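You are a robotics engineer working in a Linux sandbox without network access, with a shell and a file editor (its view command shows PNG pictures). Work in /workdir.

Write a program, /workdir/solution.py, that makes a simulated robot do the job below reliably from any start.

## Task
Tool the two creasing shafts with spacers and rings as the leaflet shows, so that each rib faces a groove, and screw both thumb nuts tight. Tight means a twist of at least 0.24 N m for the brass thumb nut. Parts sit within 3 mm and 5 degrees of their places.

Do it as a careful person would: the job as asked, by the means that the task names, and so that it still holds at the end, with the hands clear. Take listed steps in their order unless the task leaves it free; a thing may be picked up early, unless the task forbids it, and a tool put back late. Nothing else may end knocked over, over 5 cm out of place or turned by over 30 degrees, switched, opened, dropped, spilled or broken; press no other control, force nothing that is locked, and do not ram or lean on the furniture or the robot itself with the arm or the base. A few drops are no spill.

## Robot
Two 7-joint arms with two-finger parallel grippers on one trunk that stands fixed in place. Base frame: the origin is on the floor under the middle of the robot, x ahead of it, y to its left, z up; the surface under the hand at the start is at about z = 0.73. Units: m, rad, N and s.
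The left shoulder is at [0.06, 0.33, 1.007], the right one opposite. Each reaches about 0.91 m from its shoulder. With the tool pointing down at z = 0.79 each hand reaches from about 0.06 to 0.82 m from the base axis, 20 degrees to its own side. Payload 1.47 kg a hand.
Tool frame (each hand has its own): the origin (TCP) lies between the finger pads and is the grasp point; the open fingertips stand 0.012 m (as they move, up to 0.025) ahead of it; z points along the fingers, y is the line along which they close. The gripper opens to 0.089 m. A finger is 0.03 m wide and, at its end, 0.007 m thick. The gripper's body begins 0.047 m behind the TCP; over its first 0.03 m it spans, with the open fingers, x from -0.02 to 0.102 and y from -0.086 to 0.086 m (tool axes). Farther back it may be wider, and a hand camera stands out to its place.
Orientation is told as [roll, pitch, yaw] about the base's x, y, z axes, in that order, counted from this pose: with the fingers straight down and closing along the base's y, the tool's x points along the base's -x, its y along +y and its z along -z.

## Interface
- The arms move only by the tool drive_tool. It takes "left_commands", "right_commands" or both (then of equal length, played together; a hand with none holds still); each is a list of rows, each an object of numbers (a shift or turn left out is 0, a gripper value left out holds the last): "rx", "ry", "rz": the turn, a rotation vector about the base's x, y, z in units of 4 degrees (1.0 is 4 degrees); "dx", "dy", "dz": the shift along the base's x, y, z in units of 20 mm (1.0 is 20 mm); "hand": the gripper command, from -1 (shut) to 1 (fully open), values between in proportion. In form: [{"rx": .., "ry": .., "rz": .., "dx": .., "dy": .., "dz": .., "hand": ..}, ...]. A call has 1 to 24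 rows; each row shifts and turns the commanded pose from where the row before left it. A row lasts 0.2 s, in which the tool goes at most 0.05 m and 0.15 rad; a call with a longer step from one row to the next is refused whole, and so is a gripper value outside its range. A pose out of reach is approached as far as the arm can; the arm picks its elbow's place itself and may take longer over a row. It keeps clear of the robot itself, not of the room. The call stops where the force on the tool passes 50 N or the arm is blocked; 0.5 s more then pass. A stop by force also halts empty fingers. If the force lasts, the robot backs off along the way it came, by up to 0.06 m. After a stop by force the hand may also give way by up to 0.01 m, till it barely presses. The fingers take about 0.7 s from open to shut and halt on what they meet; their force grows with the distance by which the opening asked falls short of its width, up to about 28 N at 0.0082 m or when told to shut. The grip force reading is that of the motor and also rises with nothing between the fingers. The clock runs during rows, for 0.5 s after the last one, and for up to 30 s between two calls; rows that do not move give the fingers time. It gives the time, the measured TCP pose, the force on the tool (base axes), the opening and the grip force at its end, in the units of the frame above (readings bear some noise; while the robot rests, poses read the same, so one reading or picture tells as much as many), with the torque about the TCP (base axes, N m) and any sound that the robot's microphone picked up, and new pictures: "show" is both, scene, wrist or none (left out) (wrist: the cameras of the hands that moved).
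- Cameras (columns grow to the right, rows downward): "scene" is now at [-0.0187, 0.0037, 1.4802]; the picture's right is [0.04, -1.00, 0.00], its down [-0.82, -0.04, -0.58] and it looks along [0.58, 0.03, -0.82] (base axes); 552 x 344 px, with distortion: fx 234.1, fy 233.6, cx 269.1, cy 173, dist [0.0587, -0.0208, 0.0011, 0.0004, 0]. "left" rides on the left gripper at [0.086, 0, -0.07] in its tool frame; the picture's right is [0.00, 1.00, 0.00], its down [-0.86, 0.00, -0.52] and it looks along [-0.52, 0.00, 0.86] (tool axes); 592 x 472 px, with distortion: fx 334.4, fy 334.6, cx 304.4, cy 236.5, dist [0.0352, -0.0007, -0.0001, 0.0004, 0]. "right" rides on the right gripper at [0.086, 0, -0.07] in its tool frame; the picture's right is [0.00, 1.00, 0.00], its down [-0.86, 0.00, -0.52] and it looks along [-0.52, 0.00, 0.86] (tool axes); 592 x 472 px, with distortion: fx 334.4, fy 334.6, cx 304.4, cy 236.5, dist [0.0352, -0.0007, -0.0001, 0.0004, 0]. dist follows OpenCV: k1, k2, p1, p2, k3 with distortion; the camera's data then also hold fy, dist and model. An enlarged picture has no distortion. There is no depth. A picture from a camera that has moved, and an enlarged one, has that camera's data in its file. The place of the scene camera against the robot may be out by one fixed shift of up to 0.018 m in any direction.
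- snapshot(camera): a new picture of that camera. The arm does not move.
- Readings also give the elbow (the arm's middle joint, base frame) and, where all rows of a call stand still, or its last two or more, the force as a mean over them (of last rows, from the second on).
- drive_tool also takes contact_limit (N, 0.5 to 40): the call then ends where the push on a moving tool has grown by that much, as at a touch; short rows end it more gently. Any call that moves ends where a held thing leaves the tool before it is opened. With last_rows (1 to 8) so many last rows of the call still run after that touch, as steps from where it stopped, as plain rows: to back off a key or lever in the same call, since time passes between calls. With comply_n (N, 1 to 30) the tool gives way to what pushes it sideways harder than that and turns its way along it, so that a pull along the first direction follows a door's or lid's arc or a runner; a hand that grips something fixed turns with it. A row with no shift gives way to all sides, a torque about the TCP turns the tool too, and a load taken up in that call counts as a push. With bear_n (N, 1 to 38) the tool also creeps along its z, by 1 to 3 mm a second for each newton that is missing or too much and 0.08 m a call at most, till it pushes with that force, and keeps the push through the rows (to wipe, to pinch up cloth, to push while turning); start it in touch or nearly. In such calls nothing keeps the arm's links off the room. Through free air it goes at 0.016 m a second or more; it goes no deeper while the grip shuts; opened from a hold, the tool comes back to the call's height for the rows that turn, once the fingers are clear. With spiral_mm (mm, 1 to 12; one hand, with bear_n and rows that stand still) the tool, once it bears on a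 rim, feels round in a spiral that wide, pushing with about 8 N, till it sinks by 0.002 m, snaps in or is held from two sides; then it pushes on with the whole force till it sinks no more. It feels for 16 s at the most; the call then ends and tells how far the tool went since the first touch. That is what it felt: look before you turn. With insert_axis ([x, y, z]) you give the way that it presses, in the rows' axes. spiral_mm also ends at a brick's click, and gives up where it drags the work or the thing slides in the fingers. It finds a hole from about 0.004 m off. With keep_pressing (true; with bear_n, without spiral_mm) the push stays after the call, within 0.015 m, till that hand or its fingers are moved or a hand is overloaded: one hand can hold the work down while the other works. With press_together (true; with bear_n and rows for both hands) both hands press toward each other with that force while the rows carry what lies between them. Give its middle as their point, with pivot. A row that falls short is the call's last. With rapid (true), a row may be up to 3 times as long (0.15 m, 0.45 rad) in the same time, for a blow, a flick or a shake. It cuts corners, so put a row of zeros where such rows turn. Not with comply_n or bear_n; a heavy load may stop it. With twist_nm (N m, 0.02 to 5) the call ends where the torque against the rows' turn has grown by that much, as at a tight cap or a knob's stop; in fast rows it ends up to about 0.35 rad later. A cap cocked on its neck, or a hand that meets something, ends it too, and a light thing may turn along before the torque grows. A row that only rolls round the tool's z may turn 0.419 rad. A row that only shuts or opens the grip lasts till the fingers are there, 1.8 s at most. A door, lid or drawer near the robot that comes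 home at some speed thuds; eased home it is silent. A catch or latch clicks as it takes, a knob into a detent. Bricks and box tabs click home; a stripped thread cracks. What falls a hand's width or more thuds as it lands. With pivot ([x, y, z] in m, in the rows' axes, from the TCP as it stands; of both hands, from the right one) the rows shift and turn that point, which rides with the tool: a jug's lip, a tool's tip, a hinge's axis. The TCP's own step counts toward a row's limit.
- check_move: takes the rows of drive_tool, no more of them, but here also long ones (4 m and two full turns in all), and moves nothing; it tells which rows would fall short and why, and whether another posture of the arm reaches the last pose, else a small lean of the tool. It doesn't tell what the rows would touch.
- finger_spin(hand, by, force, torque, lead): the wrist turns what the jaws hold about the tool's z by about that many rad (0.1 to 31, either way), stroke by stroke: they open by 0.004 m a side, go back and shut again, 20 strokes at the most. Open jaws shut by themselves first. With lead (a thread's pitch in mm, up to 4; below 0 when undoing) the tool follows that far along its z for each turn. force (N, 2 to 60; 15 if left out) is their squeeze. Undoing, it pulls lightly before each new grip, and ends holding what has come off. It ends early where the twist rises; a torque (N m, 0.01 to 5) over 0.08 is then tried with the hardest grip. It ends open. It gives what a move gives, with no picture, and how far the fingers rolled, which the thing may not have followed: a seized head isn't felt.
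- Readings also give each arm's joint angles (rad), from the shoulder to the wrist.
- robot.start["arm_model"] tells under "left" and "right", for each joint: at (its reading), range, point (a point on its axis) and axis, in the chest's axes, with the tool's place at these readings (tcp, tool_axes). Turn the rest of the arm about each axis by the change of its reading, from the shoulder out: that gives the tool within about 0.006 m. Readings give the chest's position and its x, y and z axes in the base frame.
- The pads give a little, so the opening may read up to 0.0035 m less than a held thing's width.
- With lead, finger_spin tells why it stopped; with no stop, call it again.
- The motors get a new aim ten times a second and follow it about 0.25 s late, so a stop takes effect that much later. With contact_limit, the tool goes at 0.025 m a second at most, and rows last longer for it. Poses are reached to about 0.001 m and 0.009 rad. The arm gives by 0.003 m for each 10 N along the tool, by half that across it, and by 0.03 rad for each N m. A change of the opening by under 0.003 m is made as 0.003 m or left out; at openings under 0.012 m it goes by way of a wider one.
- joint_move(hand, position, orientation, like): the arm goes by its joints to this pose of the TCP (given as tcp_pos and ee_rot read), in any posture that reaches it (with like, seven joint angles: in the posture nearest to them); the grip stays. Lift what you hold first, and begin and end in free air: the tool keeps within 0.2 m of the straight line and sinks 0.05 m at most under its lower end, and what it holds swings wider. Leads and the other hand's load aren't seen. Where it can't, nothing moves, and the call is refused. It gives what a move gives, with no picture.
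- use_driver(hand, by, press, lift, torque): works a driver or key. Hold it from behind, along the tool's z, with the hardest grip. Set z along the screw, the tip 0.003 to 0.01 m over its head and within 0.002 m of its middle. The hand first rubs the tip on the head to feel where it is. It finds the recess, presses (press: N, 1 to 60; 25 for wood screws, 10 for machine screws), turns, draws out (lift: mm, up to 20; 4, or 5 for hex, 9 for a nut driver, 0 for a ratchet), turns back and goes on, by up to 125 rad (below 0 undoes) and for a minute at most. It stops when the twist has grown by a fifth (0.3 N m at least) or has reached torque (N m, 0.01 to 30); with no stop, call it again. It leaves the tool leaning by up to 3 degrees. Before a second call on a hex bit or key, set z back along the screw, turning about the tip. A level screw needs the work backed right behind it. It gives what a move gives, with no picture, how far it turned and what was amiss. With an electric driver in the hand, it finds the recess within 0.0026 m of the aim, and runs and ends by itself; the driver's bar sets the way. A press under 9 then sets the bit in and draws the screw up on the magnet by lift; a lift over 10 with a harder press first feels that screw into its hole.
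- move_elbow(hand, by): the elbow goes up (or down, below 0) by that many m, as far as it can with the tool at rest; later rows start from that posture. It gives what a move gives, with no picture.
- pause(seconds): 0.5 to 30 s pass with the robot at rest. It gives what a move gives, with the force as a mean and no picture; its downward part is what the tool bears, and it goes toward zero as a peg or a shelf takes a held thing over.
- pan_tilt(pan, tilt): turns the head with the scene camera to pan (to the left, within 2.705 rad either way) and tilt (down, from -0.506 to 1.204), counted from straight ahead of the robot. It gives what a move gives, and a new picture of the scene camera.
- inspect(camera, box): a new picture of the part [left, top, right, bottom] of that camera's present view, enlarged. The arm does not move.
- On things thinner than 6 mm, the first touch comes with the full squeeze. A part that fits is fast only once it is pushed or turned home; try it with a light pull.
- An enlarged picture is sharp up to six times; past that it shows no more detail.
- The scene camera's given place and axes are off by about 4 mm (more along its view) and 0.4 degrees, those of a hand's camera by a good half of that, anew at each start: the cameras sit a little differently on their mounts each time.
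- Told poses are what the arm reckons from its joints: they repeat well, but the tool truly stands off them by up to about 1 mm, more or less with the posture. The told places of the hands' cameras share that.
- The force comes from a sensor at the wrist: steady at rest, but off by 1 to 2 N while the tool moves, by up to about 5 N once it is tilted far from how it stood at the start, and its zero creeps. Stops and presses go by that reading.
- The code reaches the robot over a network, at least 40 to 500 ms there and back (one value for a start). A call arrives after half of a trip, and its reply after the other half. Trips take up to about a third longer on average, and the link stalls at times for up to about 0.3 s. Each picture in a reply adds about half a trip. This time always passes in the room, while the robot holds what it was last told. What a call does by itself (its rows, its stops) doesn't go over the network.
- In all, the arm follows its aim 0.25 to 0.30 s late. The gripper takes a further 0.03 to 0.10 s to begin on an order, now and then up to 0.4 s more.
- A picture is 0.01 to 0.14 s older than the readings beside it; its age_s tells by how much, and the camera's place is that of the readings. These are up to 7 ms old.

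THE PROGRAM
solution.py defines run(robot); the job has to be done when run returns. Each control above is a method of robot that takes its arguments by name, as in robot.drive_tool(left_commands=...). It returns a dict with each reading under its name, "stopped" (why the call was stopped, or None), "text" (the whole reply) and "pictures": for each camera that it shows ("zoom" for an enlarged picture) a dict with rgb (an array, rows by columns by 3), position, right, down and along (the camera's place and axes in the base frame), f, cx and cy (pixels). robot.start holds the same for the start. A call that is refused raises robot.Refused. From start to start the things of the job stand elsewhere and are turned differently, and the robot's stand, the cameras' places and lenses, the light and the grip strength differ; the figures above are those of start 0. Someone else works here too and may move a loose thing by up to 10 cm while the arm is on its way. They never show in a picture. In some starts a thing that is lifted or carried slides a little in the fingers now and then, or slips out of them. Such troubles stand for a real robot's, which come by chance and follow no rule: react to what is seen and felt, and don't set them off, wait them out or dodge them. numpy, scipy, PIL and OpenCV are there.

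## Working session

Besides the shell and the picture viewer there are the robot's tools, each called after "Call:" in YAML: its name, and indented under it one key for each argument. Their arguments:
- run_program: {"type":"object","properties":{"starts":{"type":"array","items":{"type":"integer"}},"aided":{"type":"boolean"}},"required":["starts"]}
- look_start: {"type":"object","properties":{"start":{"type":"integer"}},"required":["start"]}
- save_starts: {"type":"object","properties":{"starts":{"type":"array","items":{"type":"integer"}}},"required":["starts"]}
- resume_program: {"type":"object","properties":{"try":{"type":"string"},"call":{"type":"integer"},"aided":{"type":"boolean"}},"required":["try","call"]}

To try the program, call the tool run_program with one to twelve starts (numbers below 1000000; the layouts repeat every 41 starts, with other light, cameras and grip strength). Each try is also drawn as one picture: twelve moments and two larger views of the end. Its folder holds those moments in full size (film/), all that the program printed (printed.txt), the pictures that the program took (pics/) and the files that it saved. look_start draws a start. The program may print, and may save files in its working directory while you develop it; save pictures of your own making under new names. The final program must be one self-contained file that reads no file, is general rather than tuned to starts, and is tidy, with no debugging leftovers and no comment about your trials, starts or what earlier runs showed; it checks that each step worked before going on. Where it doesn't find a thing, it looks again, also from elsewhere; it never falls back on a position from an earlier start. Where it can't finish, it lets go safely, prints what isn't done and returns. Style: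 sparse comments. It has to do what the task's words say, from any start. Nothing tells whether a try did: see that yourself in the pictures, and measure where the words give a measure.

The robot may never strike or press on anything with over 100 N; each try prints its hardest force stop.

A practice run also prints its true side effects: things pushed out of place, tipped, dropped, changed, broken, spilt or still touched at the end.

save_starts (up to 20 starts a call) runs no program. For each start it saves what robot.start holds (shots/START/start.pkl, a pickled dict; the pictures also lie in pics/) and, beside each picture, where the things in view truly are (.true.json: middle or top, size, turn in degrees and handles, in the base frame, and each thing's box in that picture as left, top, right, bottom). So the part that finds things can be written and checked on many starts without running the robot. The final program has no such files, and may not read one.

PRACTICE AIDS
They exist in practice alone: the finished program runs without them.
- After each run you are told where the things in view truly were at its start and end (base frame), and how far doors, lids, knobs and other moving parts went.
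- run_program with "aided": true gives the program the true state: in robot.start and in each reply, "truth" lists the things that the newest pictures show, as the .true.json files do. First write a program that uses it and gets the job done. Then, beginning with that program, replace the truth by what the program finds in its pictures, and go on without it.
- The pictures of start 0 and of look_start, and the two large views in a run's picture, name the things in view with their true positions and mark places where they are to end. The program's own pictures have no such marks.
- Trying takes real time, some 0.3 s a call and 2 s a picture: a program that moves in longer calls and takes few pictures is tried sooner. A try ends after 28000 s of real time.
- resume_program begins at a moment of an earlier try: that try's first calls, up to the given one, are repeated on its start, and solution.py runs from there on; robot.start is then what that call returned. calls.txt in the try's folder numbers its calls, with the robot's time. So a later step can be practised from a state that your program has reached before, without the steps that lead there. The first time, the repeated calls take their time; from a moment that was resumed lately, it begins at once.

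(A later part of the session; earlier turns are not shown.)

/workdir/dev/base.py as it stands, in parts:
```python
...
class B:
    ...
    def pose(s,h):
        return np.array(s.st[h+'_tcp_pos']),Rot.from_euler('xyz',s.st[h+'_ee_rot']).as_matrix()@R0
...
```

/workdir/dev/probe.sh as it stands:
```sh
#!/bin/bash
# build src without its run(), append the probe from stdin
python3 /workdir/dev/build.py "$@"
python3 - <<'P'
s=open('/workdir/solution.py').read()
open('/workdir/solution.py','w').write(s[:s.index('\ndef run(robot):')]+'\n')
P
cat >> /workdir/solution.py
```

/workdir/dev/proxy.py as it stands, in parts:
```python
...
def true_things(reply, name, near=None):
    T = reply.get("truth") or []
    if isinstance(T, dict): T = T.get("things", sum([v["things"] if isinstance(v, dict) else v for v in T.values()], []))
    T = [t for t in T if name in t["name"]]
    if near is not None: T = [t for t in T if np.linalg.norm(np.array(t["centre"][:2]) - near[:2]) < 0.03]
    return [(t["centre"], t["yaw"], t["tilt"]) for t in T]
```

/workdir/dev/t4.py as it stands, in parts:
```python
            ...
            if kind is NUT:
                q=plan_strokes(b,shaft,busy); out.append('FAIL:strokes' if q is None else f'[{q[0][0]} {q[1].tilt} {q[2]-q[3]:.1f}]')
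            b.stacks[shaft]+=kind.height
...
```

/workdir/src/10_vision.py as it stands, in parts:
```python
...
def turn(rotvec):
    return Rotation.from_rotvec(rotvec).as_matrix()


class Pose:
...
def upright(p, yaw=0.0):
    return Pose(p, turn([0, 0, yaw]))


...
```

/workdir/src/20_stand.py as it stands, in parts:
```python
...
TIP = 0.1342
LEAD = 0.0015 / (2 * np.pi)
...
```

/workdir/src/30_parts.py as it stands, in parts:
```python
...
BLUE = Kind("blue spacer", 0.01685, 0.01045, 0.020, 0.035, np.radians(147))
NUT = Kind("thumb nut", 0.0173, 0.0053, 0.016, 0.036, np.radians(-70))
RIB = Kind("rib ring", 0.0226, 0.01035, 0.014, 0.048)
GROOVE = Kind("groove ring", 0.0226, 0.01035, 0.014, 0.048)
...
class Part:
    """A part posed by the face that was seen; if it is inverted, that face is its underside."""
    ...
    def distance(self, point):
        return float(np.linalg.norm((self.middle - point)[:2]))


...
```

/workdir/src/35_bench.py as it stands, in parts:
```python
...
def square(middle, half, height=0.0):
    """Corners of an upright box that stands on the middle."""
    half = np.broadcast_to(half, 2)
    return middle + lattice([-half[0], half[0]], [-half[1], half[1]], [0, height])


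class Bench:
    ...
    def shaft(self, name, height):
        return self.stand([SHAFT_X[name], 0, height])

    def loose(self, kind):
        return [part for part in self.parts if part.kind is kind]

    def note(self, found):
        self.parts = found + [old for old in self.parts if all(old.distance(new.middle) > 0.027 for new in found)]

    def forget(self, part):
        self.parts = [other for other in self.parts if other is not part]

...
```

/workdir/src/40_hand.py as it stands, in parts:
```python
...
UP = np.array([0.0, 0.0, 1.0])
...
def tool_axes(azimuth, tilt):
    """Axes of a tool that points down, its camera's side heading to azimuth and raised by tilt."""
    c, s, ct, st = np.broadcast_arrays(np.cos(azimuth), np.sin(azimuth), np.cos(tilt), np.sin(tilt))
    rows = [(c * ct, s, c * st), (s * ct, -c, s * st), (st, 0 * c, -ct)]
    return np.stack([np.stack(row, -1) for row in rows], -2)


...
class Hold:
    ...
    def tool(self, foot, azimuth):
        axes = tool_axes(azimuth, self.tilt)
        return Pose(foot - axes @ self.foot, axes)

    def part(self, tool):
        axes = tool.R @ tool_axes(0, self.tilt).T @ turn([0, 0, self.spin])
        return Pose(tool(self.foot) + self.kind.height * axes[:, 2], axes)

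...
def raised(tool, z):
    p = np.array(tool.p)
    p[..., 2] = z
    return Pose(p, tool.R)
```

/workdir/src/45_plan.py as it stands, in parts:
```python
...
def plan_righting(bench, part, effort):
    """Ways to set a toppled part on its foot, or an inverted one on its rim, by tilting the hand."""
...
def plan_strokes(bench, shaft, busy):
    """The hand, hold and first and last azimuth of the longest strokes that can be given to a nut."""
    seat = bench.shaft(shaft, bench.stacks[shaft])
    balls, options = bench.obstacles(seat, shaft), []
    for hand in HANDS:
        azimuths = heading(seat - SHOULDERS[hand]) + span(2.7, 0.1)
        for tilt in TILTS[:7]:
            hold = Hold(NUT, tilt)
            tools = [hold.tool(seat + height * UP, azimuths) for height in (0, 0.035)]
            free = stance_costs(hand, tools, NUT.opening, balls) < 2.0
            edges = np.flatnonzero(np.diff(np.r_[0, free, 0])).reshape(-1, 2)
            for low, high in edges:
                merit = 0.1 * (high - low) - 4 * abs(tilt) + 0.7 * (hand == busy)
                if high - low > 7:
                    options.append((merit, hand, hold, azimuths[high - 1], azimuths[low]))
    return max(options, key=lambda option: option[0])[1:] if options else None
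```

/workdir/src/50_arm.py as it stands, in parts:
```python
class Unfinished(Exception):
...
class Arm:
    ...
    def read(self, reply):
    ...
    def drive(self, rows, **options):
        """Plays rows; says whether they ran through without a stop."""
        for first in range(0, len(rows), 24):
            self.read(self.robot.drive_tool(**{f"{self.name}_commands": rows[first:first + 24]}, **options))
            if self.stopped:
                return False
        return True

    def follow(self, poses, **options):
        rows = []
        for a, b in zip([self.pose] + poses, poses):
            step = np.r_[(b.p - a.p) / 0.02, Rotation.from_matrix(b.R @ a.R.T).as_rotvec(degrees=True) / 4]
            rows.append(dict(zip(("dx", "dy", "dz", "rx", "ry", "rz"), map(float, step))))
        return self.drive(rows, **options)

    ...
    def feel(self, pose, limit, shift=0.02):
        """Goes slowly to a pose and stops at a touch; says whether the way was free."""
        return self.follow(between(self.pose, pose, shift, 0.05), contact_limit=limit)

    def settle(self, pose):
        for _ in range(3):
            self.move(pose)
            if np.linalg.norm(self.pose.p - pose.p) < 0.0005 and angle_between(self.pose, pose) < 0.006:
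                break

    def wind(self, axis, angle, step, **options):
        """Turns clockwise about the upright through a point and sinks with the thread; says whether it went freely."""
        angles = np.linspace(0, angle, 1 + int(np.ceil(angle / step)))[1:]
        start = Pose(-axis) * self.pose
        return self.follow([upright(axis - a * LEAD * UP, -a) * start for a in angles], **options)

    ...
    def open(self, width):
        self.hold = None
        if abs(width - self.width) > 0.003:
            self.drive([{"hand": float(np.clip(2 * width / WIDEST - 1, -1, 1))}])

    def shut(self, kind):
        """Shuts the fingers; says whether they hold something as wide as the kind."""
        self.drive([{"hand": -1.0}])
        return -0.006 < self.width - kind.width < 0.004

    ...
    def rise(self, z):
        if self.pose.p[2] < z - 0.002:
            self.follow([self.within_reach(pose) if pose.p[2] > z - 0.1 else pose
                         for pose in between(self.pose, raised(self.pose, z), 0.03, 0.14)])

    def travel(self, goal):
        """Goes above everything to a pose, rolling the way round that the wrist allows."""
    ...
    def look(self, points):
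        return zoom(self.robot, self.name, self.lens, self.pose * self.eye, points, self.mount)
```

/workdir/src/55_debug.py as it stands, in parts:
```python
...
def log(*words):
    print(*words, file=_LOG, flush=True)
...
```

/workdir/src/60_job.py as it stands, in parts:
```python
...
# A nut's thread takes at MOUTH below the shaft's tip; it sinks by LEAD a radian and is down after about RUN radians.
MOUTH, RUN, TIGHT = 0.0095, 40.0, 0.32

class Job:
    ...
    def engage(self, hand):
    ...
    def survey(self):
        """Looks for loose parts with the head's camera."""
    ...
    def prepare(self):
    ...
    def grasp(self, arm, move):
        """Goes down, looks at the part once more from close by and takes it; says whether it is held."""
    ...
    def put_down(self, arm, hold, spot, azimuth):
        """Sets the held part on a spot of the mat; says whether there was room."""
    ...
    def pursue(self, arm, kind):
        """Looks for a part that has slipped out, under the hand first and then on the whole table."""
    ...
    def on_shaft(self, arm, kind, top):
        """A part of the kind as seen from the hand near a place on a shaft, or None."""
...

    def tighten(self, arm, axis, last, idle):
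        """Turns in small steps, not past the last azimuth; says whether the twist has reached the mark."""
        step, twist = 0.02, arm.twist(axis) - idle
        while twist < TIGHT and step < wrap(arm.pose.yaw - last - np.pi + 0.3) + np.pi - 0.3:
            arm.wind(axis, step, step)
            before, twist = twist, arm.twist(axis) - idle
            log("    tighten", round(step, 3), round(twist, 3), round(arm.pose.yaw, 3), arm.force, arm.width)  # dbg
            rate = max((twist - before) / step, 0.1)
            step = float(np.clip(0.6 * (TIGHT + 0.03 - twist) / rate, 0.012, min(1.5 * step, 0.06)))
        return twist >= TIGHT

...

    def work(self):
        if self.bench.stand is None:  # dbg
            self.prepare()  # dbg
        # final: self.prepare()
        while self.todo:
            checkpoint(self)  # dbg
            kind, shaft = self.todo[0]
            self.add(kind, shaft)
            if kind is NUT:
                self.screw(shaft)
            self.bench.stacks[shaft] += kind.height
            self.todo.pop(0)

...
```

Call:
resume_program:
  try: "runs/019_start0"
  call: 466
  aided: true

```text
start 0: the program ran to its end; ended at 862 s after 85 calls; force stops 0; side effects: cr nut0 is still touched; picture: runs/020_start0/film.png
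truly, at the start (base frame, m): creasing shaft stand middle [0.51, 0.112, 0.813], turned 10.0 degrees; red spacer middle [0.452, 0.298, 0.742], turned 160.0 degrees; rib ring middle [0.324, 0.355, 0.743], turned 140.0 degrees; green spacer middle [0.612, 0.327, 0.751], turned 60.0 degrees; rib ring middle [0.544, 0.224, 0.743], turned -100.0 degrees; blue spacer middle [0.391, 0.237, 0.746], turned -149.0 degrees; rib ring middle [0.411, 0.411, 0.743], turned -166.0 degrees; red spacer middle [0.624, 0.39, 0.742], turned -114.0 degrees; red spacer middle [0.633, -0.109, 0.742], turned 96.0 degrees; groove ring middle [0.578, -0.25, 0.743], turned 103.0 degrees; green spacer middle [0.353, -0.278, 0.751], turned 27.0 degrees; groove ring middle [0.357, -0.141, 0.743], turned -96.0 degrees; blue spacer middle [0.519, -0.313, 0.746], turned 14.0 degrees; groove ring middle [0.679, -0.208, 0.743], turned 29.0 degrees; red spacer middle [0.499, -0.006, 0.742], turned -89.0 degrees; brass thumb nut middle [0.515, 0.311, 0.744], turned 162.0 degrees
truly, at the end (base frame, m): creasing shaft stand middle [0.51, 0.112, 0.813], turned 10.0 degrees; rib ring middle [0.449, 0.101, 0.853], turned 10.0 degrees; green spacer middle [0.449, 0.102, 0.797], turned 59.0 degrees; rib ring middle [0.449, 0.101, 0.775], turned 5.0 degrees; rib ring middle [0.449, 0.101, 0.819], turned 12.0 degrees; red spacer middle [0.449, 0.101, 0.866], turned -107.0 degrees; red spacer middle [0.571, 0.123, 0.866], turned 19.0 degrees; groove ring middle [0.571, 0.122, 0.819], turned 12.0 degrees; green spacer middle [0.571, 0.122, 0.797], turned 25.0 degrees; groove ring middle [0.571, 0.123, 0.775], turned 6.0 degrees; blue spacer middle [0.571, 0.123, 0.836], turned 16.0 degrees; groove ring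 middle [0.571, 0.122, 0.853], turned 9.0 degrees; brass thumb nut middle [0.571, 0.123, 0.879], turned 157.0 degrees; brass thumb nut middle [0.426, -0.323, 0.744], turned -51.0 degrees; creaser board middle [0.592, 0.059, 0.733], turned -88.0 degrees; creaser leaflet middle [0.768, 0.066, 0.869], turned -88.0 degrees
None None None None
0.853 0.48 [([0.571, 0.123, 0.879], 159.0, 0)] [([0.51, 0.112, 0.813], 10.0, 0)] [13.0, 7.0, 11.0] None
0.876 0.51 None None None None
0.892 0.46 None None None None
0.915 0.47 [([0.571, 0.123, 0.879], 159.0, 0)] [([0.51, 0.112, 0.813], 10.0, 0)] [13.0, 7.0, 11.0] None
0.932 0.5 None None None None
0.96 0.43 None None None None
0.975 0.43 [([0.571, 0.123, 0.879], 158.0, 0)] [([0.51, 0.112, 0.813], 10.0, 0)] [13.0, 7.0, 11.0] None
0.998 0.37 None None None None
1.021 0.35 None None None None
1.036 0.36 [([0.571, 0.123, 0.879], 158.0, 0)] [([0.51, 0.112, 0.813], 10.0, 0)] [13.0, 7.0, 10.0] None
1.065 0.34 None None None None
1.082 0.31 None None None None
1.099 0.31 [([0.571, 0.123, 0.879], 158.0, 0)] [([0.51, 0.112, 0.813], 10.0, 0)] [12.0, 7.0, 10.0] None
1.12 0.27 None None None None
1.139 0.28 None None None None
1.162 0.24 [([0.571, 0.123, 0.879], 158.0, 0)] [([0.51, 0.112, 0.813], 10.0, 0)] [12.0, 7.0, 10.0] None
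1.183 0.21 None None None None
1.204 0.18 None None None None
1.227 0.18 [([0.571, 0.123, 0.879], 158.0, 0)] [([0.51, 0.112, 0.813], 10.0, 0)] [12.0, 7.0, 10.0] None
1.248 0.16 None None None None
1.265 0.14 None None None None
1.291 0.11 [([0.571, 0.123, 0.879], 158.0, 0)] [([0.51, 0.112, 0.813], 10.0, 0)] [12.0, 7.0, 10.0] None
1.307 0.05 None None None None
1.326 0.04 None None None None
1.351 0.03 [([0.571, 0.123, 0.879], 158.0, 0)] [([0.51, 0.112, 0.813], 10.0, 0)] [12.0, 6.0, 10.0] None
1.363 0.21 None None None None
1.38 0.33 None None None None
1.396 0.46 [([0.571, 0.123, 0.879], 158.0, 0)] [([0.51, 0.112, 0.813], 10.0, 0)] [12.0, 6.0, 10.0] None
1.419 0.46 None None None None
1.434 0.501 None None None None
1.457 0.5 [([0.571, 0.123, 0.879], 157.0, 0)] [([0.51, 0.112, 0.813], 10.0, 0)] [12.0, 6.0, 10.0] None
1.48 0.5 None None None None
1.499 0.45 None None None None
1.521 0.43 [([0.571, 0.123, 0.879], 157.0, 0)] [([0.51, 0.112, 0.813], 10.0, 0)] [12.0, 6.0, 9.0] None
1.543 0.41 None None None None
1.562 0.39 None None None None
1.578 0.36 [([0.571, 0.123, 0.879], 157.0, 0)] [([0.51, 0.112, 0.813], 10.0, 0)] [12.0, 6.0, 9.0] None
1.606 0.34 None None None None
1.623 0.29 None None None None
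1.642 0.31 [([0.571, 0.123, 0.879], 157.0, 0)] [([0.51, 0.112, 0.813], 10.0, 0)] [12.0, 6.0, 9.0] None
1.663 0.29 None None None None
1.684 0.27 None None None None
1.703 0.25 [([0.571, 0.123, 0.879], 157.0, 0)] [([0.51, 0.112, 0.813], 10.0, 0)] [12.0, 6.0, 9.0] None
1.724 0.21 None None None None
1.745 0.21 None None None None
```

```bash
cd /workdir; head -17 runs/020_start0/printed.txt | cut -c1-150; head -5 runs/020_start0/log.txt
```

```text
0.0352 [0.   0.07 0.  ]
0.565 0.03 [([0.571, 0.123, 0.88], 174.0, 0)] [([0.51, 0.112, 0.813], 10.0, 0)] [13.0, 7.0, 12.0] None
0.584 0.03 None None None None
0.605 0.03 None None None None
0.63 0.04 [([0.571, 0.123, 0.88], 170.0, 0)] [([0.51, 0.112, 0.813], 10.0, 0)] [13.0, 7.0, 12.0] None
0.646 0.04 None None None None
0.67 0.04 None None None None
0.687 0.05 [([0.571, 0.123, 0.88], 167.0, 0)] [([0.51, 0.112, 0.813], 10.0, 0)] [13.0, 7.0, 12.0] None
0.705 0.02 None None None None
0.733 0.05 None None None None
0.748 0.06 [([0.571, 0.123, 0.879], 164.0, 0)] [([0.51, 0.112, 0.813], 10.0, 0)] [13.0, 7.0, 12.0] None
0.766 0.08 None None None None
0.789 0.13 None None None None
0.801 0.17 [([0.571, 0.123, 0.879], 161.0, 0)] [([0.51, 0.112, 0.813], 10.0, 0)] [13.0, 7.0, 11.0] None
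0.818 0.32 None None None None
0.834 0.39 None None None None
0.853 0.48 [([0.571, 0.123, 0.879], 159.0, 0)] [([0.51, 0.112, 0.813], 10.0, 0)] [13.0, 7.0, 11.0] None
```

```bash
cd /workdir
python3 - <<'E'
def sub(f,a,b,n=1):
    s=open(f).read(); assert s.count(a)>=1,(f,a); open(f,'w').write(s.replace(a,b) if n==0 else s.replace(a,b,n))
f='src/60_job.py'
s=open(f).read()
a=s.index('    def tighten(self'); b=s.index('    def work(self')
s=s[:a]+'''    def tighten(self, arm, axis, room, idle):
        """Turns on in small steps; gives the highest twist that the nut bore."""
        peak = 0.0
        for _ in range(int(min(room, 0.7) / 0.015)):
            arm.wind(axis, 0.015, 0.015)
            peak = max(peak, arm.twist(axis) - idle)
            log("    tighten", round(arm.twist(axis) - idle, 3), round(arm.pose.yaw, 3), arm.force, arm.width)  # dbg
            if peak > FIRM:
                break
        return peak

    def screw(self, shaft):
        """Runs the nut on a shaft down in strokes and tightens it."""
        bench = self.bench
        plan = plan_strokes(bench, shaft, self.busy)
        if plan is None:
            raise Unfinished(f"no hand can turn the nut on the {shaft} shaft")
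        hand, hold, first, stroke = plan
        log("strokes", hand, hold.tilt, round(first, 2), round(stroke, 2))  # dbg
        arm = self.engage(hand)
        seat, foot = bench.shaft(shaft, bench.stacks[shaft]), bench.shaft(shaft, TIP - MOUTH)
        arm.open(NUT.opening)
        arm.travel(raised(hold.tool(foot, first), self.carry))
        arm.move(hold.tool(foot + 0.035 * UP, first))
        nut = self.on_shaft(arm, NUT, foot + NUT.height * UP)
        if nut is None:
            raise Unfinished(f"the nut is not seen on the {shaft} shaft")
        foot[:2] = nut.pose.p[:2]
        arm.travel(hold.tool(foot + 0.035 * UP, first))
        arm.feel(hold.tool(foot, first), 8, 0.005)

        def gone():
            return (first - arm.pose.yaw + 0.3) % (2 * np.pi) - 0.3

        turned = twist = 0.0
        while twist < TIGHT:
            if turned > 1.6 * RUN:
                raise Unfinished(f"the nut on the {shaft} shaft does not get tight")
            arm.settle(hold.tool(foot, first))
            idle = arm.twist(foot)
            tare = arm.force  # dbg
            if not arm.shut(NUT):
                raise Unfinished(f"the nut on the {shaft} shaft could not be gripped")
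            log("  grip", (arm.force - tare).round(1), arm.width)  # dbg
            brisk = np.clip(RUN - 5 - turned, 0, stroke)
            if not (arm.wind(foot, brisk, 0.14, twist_nm=0.13) and arm.wind(foot, stroke - brisk, 0.05, twist_nm=0.13)):
                twist = self.tighten(arm, foot, stroke - gone(), idle)
            angle = gone()
            turned += max(angle, 1.0)
            foot[2] = max(foot[2] - angle * LEAD, seat[2])
            log("  turned", round(turned, 1), round(1000 * (foot[2] - seat[2]), 1), round(arm.twist(foot) - idle, 3), (arm.force - tare).round(1), arm.time)  # dbg
            arm.open(NUT.width + 0.011)
            if twist < TIGHT:
                back = np.linspace(first - angle, first, 2 + int(abs(angle) / 0.4))[1:]
                arm.follow([hold.tool(foot, azimuth) for azimuth in back], rapid=True)
        arm.move(Pose(arm.pose.p + 0.035 * UP, arm.pose.R))
        seen = self.on_shaft(arm, NUT, np.r_[foot[:2], seat[2] + NUT.height])
        arm.rise(self.carry)
        if seen is None:
            raise Unfinished(f"the nut on the {shaft} shaft is tight but not down on the spacer")

'''+s[b:]
s=s.replace('MOUTH, RUN, TIGHT = 0.0095, 40.0, 0.32','MOUTH, RUN = 0.0095, 38.0\n# The twist that is aimed at, and the least reading that is sure to be over 0.24 N m.\nFIRM, TIGHT = 0.32, 0.28')
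open(f,'w').write(s)
sub('src/45_plan.py','azimuths[high - 1], azimuths[low]))','azimuths[high - 1], 0.1 * (high - low - 1)))')
sub('src/45_plan.py','The hand, hold and first and last azimuth of the longest','The hand, hold, first azimuth and angle of the longest')
sub('dev/t4.py','q[2]-q[3]','q[3]')
sub('src/50_arm.py','''        """Plays rows; says whether they ran through without a stop."""''','''        """Plays rows; says whether they ran through without a stop."""''')
E
(cat dev/proxy.py; cat <<'E'
def run(robot):
    global measure_again
    job = Job(robot); b = job.bench
    job.prepare()
    real = measure_again
    measure_again = lambda view, cast, part: (lambda p: Part(p.kind, p.pose, True, 1.0))(real(view, cast, part)) if part.flat else part
    def views(arm, c, az, tag):
        for da, tilt in ((0, -0.38), (0.0, 0.0), (1.5, 0.0), (-2.2, 0.1)):
            arm.travel(raised(Pose(c, tool_axes(az + da, tilt)), job.carry))
            v = arm.look(square(np.r_[c[:2], b.level], 0.125, 0.03))
            out.append((tag, v.told.p, v.c, arm.mount, arm.cast, c, az))
    out = []
    def do(part):
        effort = lambda hand, az: np.zeros(len(az)) + (hand != "left") * 0.8
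        move = min(plan_righting(b, part, effort), key=lambda m: m.cost)
        print(part.kind.name, move.hand, round(move.cost, 1), move.hold.tilt, round(move.release.tilt, 2), move.spot.round(3), round(move.take, 2), round(move.give, 2))
        arm = job.engage(move.hand); arm.open(part.kind.opening)
        arm.travel(raised(move.hold.tool(np.r_[part.middle[:2], b.level], move.take), job.carry))
        b.forget(part)
        ok = job.grasp(arm, move); arm.rise(job.carry)
        if not ok: print("not taken"); return None
        job.put_down(arm, move.release, move.spot, move.give)
        t = min(true_things(robot.snapshot(camera=arm.name), part.kind.name[:5]), key=lambda t: np.hypot(*(np.array(t[0]) - move.spot)[:2]))
        print("   ->", t)
        b.parts = [p for p in b.parts if p.distance(np.array(t[0])) > 0.03]
        return arm, move, t
    for kind in (NUT, RIB, GROOVE, BLUE):
        try:
            p = min(b.loose(kind), key=lambda p: p.distance(np.array([0.4, 0.25, 0])))
            r = do(Part(kind, p.pose, True))
            if r is None: continue
            arm, move, t = r
            c = np.array(t[0])
            if abs(t[2] - 90) > 15: b.note([Part(kind, upright(c + kind.height / 2 * UP))]); continue
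            views(arm, c, move.give, kind.name + " side")
            R = turn([0, 0, move.give]) @ turn([0, np.pi / 2, 0])
            side = Part(kind, Pose(c + kind.height / 2 * R[:, 2], R))
            b.note([side])
            if kind is BLUE: break
            arm, move, t = do(side)
            c = np.array(t[0])
            views(arm, c, move.give, kind.name + " inverted")
            b.note([Part(kind, upright(c + kind.height / 2 * UP), True)])
        except Lost:
            print("lost"); job.pursue(job.arms[job.busy], kind)
    job.survey()
    _pk.dump(out, open("views.pkl", "wb"))
E
) | dev/probe.sh
```

```text
1697 lines
```

Call:
run_program:
  starts: [0,8]
  aided: true

```text
start 0: the program ran to its end; ended at 494 s after 247 calls; force stops 0; side effects: none; picture: runs/021_start0/film.png
truly, at the start (base frame, m): creasing shaft stand middle [0.51, 0.112, 0.813], turned 10.0 degrees; red spacer middle [0.452, 0.298, 0.742], turned 160.0 degrees; rib ring middle [0.324, 0.355, 0.743], turned 140.0 degrees; green spacer middle [0.612, 0.327, 0.751], turned 60.0 degrees; rib ring middle [0.544, 0.224, 0.743], turned -100.0 degrees; blue spacer middle [0.391, 0.237, 0.746], turned -149.0 degrees; rib ring middle [0.411, 0.411, 0.743], turned -166.0 degrees; red spacer middle [0.624, 0.39, 0.742], turned -114.0 degrees; red spacer middle [0.633, -0.109, 0.742], turned 96.0 degrees; groove ring middle [0.578, -0.25, 0.743], turned 103.0 degrees; green spacer middle [0.353, -0.278, 0.751], turned 27.0 degrees; groove ring middle [0.357, -0.141, 0.743], turned -96.0 degrees; blue spacer middle [0.519, -0.313, 0.746], turned 14.0 degrees; groove ring middle [0.679, -0.208, 0.743], turned 29.0 degrees; red spacer middle [0.499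, -0.006, 0.742], turned -89.0 degrees; brass thumb nut middle [0.515, 0.311, 0.744], turned 162.0 degrees
truly, at the end (base frame, m): creasing shaft stand middle [0.51, 0.112, 0.813], turned 10.0 degrees; red spacer middle [0.452, 0.298, 0.742], turned 160.0 degrees; rib ring middle [0.532, -0.113, 0.743], turned 138.0 degrees; green spacer middle [0.612, 0.327, 0.751], turned 60.0 degrees; rib ring middle [0.544, 0.224, 0.743], turned -100.0 degrees; blue spacer middle [0.333, 0.277, 0.752], turned 155.0 degrees; rib ring middle [0.411, 0.411, 0.743], turned -166.0 degrees; red spacer middle [0.624, 0.39, 0.742], turned -114.0 degrees; red spacer middle [0.633, -0.109, 0.742], turned 96.0 degrees; groove ring middle [0.578, -0.25, 0.743], turned 103.0 degrees; green spacer middle [0.353, -0.278, 0.751], turned 27.0 degrees; groove ring middle [0.484, -0.169, 0.743], turned 63.0 degrees; blue spacer middle [0.519, -0.313, 0.746], turned 14.0 degrees; groove ring middle [0.679, -0.208, 0.743], turned 29.0 degrees; red spacer middle [0.499, -0.006, 0.742], turned -89.0 degrees; brass thumb nut middle [0.35, -0.052, 0.744], turned 22.0 degrees
thumb nut left 3.9 -0.52 1.05 [ 0.351 -0.053  0.736] 0.79 -0.92
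   -> ([0.345, -0.055, 0.754], 37.0, 90)
thumb nut left 3.1 -0.38 1.05 [ 0.351 -0.053  0.736] -0.92 -0.92
   -> ([0.35, -0.052, 0.744], 22.0, 180)
rib ring left 5.1 -0.52 1.05 [ 0.486 -0.083  0.736] 1.18 -0.77
   -> ([0.483, -0.08, 0.758], 45.0, 90)
rib ring right 4.1 -0.38 1.05 [ 0.531 -0.113  0.736] -0.77 0.43
   -> ([0.532, -0.113, 0.743], 138.0, 180)
groove ring left 5.9 -0.52 1.05 [0.561 0.367 0.736] 3.53 0.07
   -> ([0.562, 0.368, 0.758], 95.0, 90)
groove ring left 6.9 -0.12 1.05 [ 0.486 -0.173  0.736] 0.07 -0.87
   -> ([0.484, -0.169, 0.743], 63.0, 180)
blue spacer right 7.5 -0.52 1.05 [0.336 0.277 0.736] 3.14 1.14
   -> ([0.333, 0.277, 0.752], 155.0, 90)

start 8: the program ran to its end; ended at 452 s after 242 calls; force stops 0; side effects: none; picture: runs/021_start8/film.png
truly, at the start (base frame, m): creasing shaft stand middle [0.594, -0.003, 0.813], turned -90.0 degrees; red spacer middle [0.416, 0.132, 0.742], turned -177.0 degrees; rib ring middle [0.533, 0.316, 0.743], turned 68.0 degrees; green spacer middle [0.445, 0.389, 0.751], turned -176.0 degrees; rib ring middle [0.691, 0.179, 0.743], turned -27.0 degrees; blue spacer middle [0.525, 0.249, 0.746], turned -178.0 degrees; rib ring middle [0.608, 0.227, 0.743], turned -164.0 degrees; red spacer middle [0.687, 0.253, 0.742], turned -177.0 degrees; red spacer middle [0.683, -0.187, 0.742], turned 129.0 degrees; groove ring middle [0.736, -0.273, 0.743], turned 19.0 degrees; green spacer middle [0.451, -0.307, 0.751], turned -165.0 degrees; groove ring middle [0.485, 0.111, 0.743], turned -120.0 degrees; blue spacer middle [0.64, -0.373, 0.746], turned -48.0 degrees; groove ring middle [0.577, -0.263, 0.743], turned -130.0 degrees; red spacer middle [0.481, 0.009, 0.742], turned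 -95.0 degrees; brass thumb nut middle [0.663, 0.348, 0.744], turned -140.0 degrees
truly, at the end (base frame, m): creasing shaft stand middle [0.594, -0.003, 0.813], turned -90.0 degrees; red spacer middle [0.416, 0.132, 0.742], turned -177.0 degrees; rib ring middle [0.472, 0.175, 0.743], turned -43.0 degrees; green spacer middle [0.445, 0.389, 0.751], turned -176.0 degrees; rib ring middle [0.691, 0.179, 0.743], turned -27.0 degrees; blue spacer middle [0.476, -0.226, 0.752], turned 37.0 degrees; rib ring middle [0.608, 0.227, 0.743], turned -164.0 degrees; red spacer middle [0.687, 0.253, 0.742], turned -177.0 degrees; red spacer middle [0.683, -0.187, 0.742], turned 129.0 degrees; groove ring middle [0.736, -0.273, 0.743], turned 19.0 degrees; green spacer middle [0.451, -0.307, 0.751], turned -165.0 degrees; groove ring middle [0.533, -0.185, 0.743], turned -141.0 degrees; blue spacer middle [0.64, -0.373, 0.746], turned -48.0 degrees; groove ring middle [0.577, -0.263, 0.743], turned -130.0 degrees; red spacer middle [0.481, 0.009, 0.742], turned -95.0 degrees; brass thumb nut middle [0.443, -0.11, 0.744], turned 170.0 degrees
thumb nut left 4.3 -0.52 1.05 [ 0.444 -0.11   0.736] 3.93 -0.85
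   -> ([0.434, -0.117, 0.754], -139.0, 90)
thumb nut left 3.4 -0.38 1.05 [ 0.444 -0.11   0.736] -0.85 -0.85
   -> ([0.443, -0.11, 0.744], 170.0, 180)
rib ring left 5.4 -0.52 1.05 [0.474 0.175 0.736] 4.32 -0.36
   -> ([0.475, 0.183, 0.758], -111.0, 90)
rib ring left 5.7 -0.25 1.05 [0.474 0.175 0.736] -0.36 -0.36
   -> ([0.472, 0.175, 0.743], -43.0, 180)
groove ring right 5.2 -0.52 1.05 [ 0.534 -0.185  0.736] 4.71 0.3
   -> ([0.535, -0.185, 0.758], -73.0, 90)
groove ring right 4.5 -0.38 1.05 [ 0.534 -0.185  0.736] 0.3 0.3
   -> ([0.533, -0.185, 0.743], -141.0, 180)
blue spacer left 7.0 -0.52 1.05 [ 0.474 -0.23   0.736] 0.79 -0.93
   -> ([0.476, -0.226, 0.752], 37.0, 90)
```

```bash
cd /workdir && ls src dev runs && wc -l src/*
```

```text
dev:
base.py
build.py
lay.py
lib.py
m1.py
m10.py
m11.py
m2.py
m3.py
m4.py
m5.py
m6.py
m7.py
m8.py
m9.py
mont.py
probe.sh
proxy.py
src_v1
t1.py
t2.py
t3.py
t4.py

runs:
002_start1
004_start0
005_start0
006_start0
007_start0
008_start0
009_start10
009_start14
009_start35
010_start16
011_start17
011_start20
012_start0
012_start20
013_start20
014_start0
014_start17
014_start2
014_start39
015_start0
016_start0
017_start0
017_start17
018_start17
019_start0
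020_start0
021_start0
021_start8

src:
00_head.py
10_vision.py
20_stand.py
30_parts.py
35_bench.py
40_hand.py
45_plan.py
50_arm.py
55_debug.py
60_job.py
    3 src/00_head.py
  273 src/10_vision.py
   82 src/20_stand.py
  197 src/30_parts.py
  162 src/35_bench.py
  128 src/40_hand.py
  174 src/45_plan.py
  151 src/50_arm.py
   58 src/55_debug.py
  450 src/60_job.py
 1678 total
```

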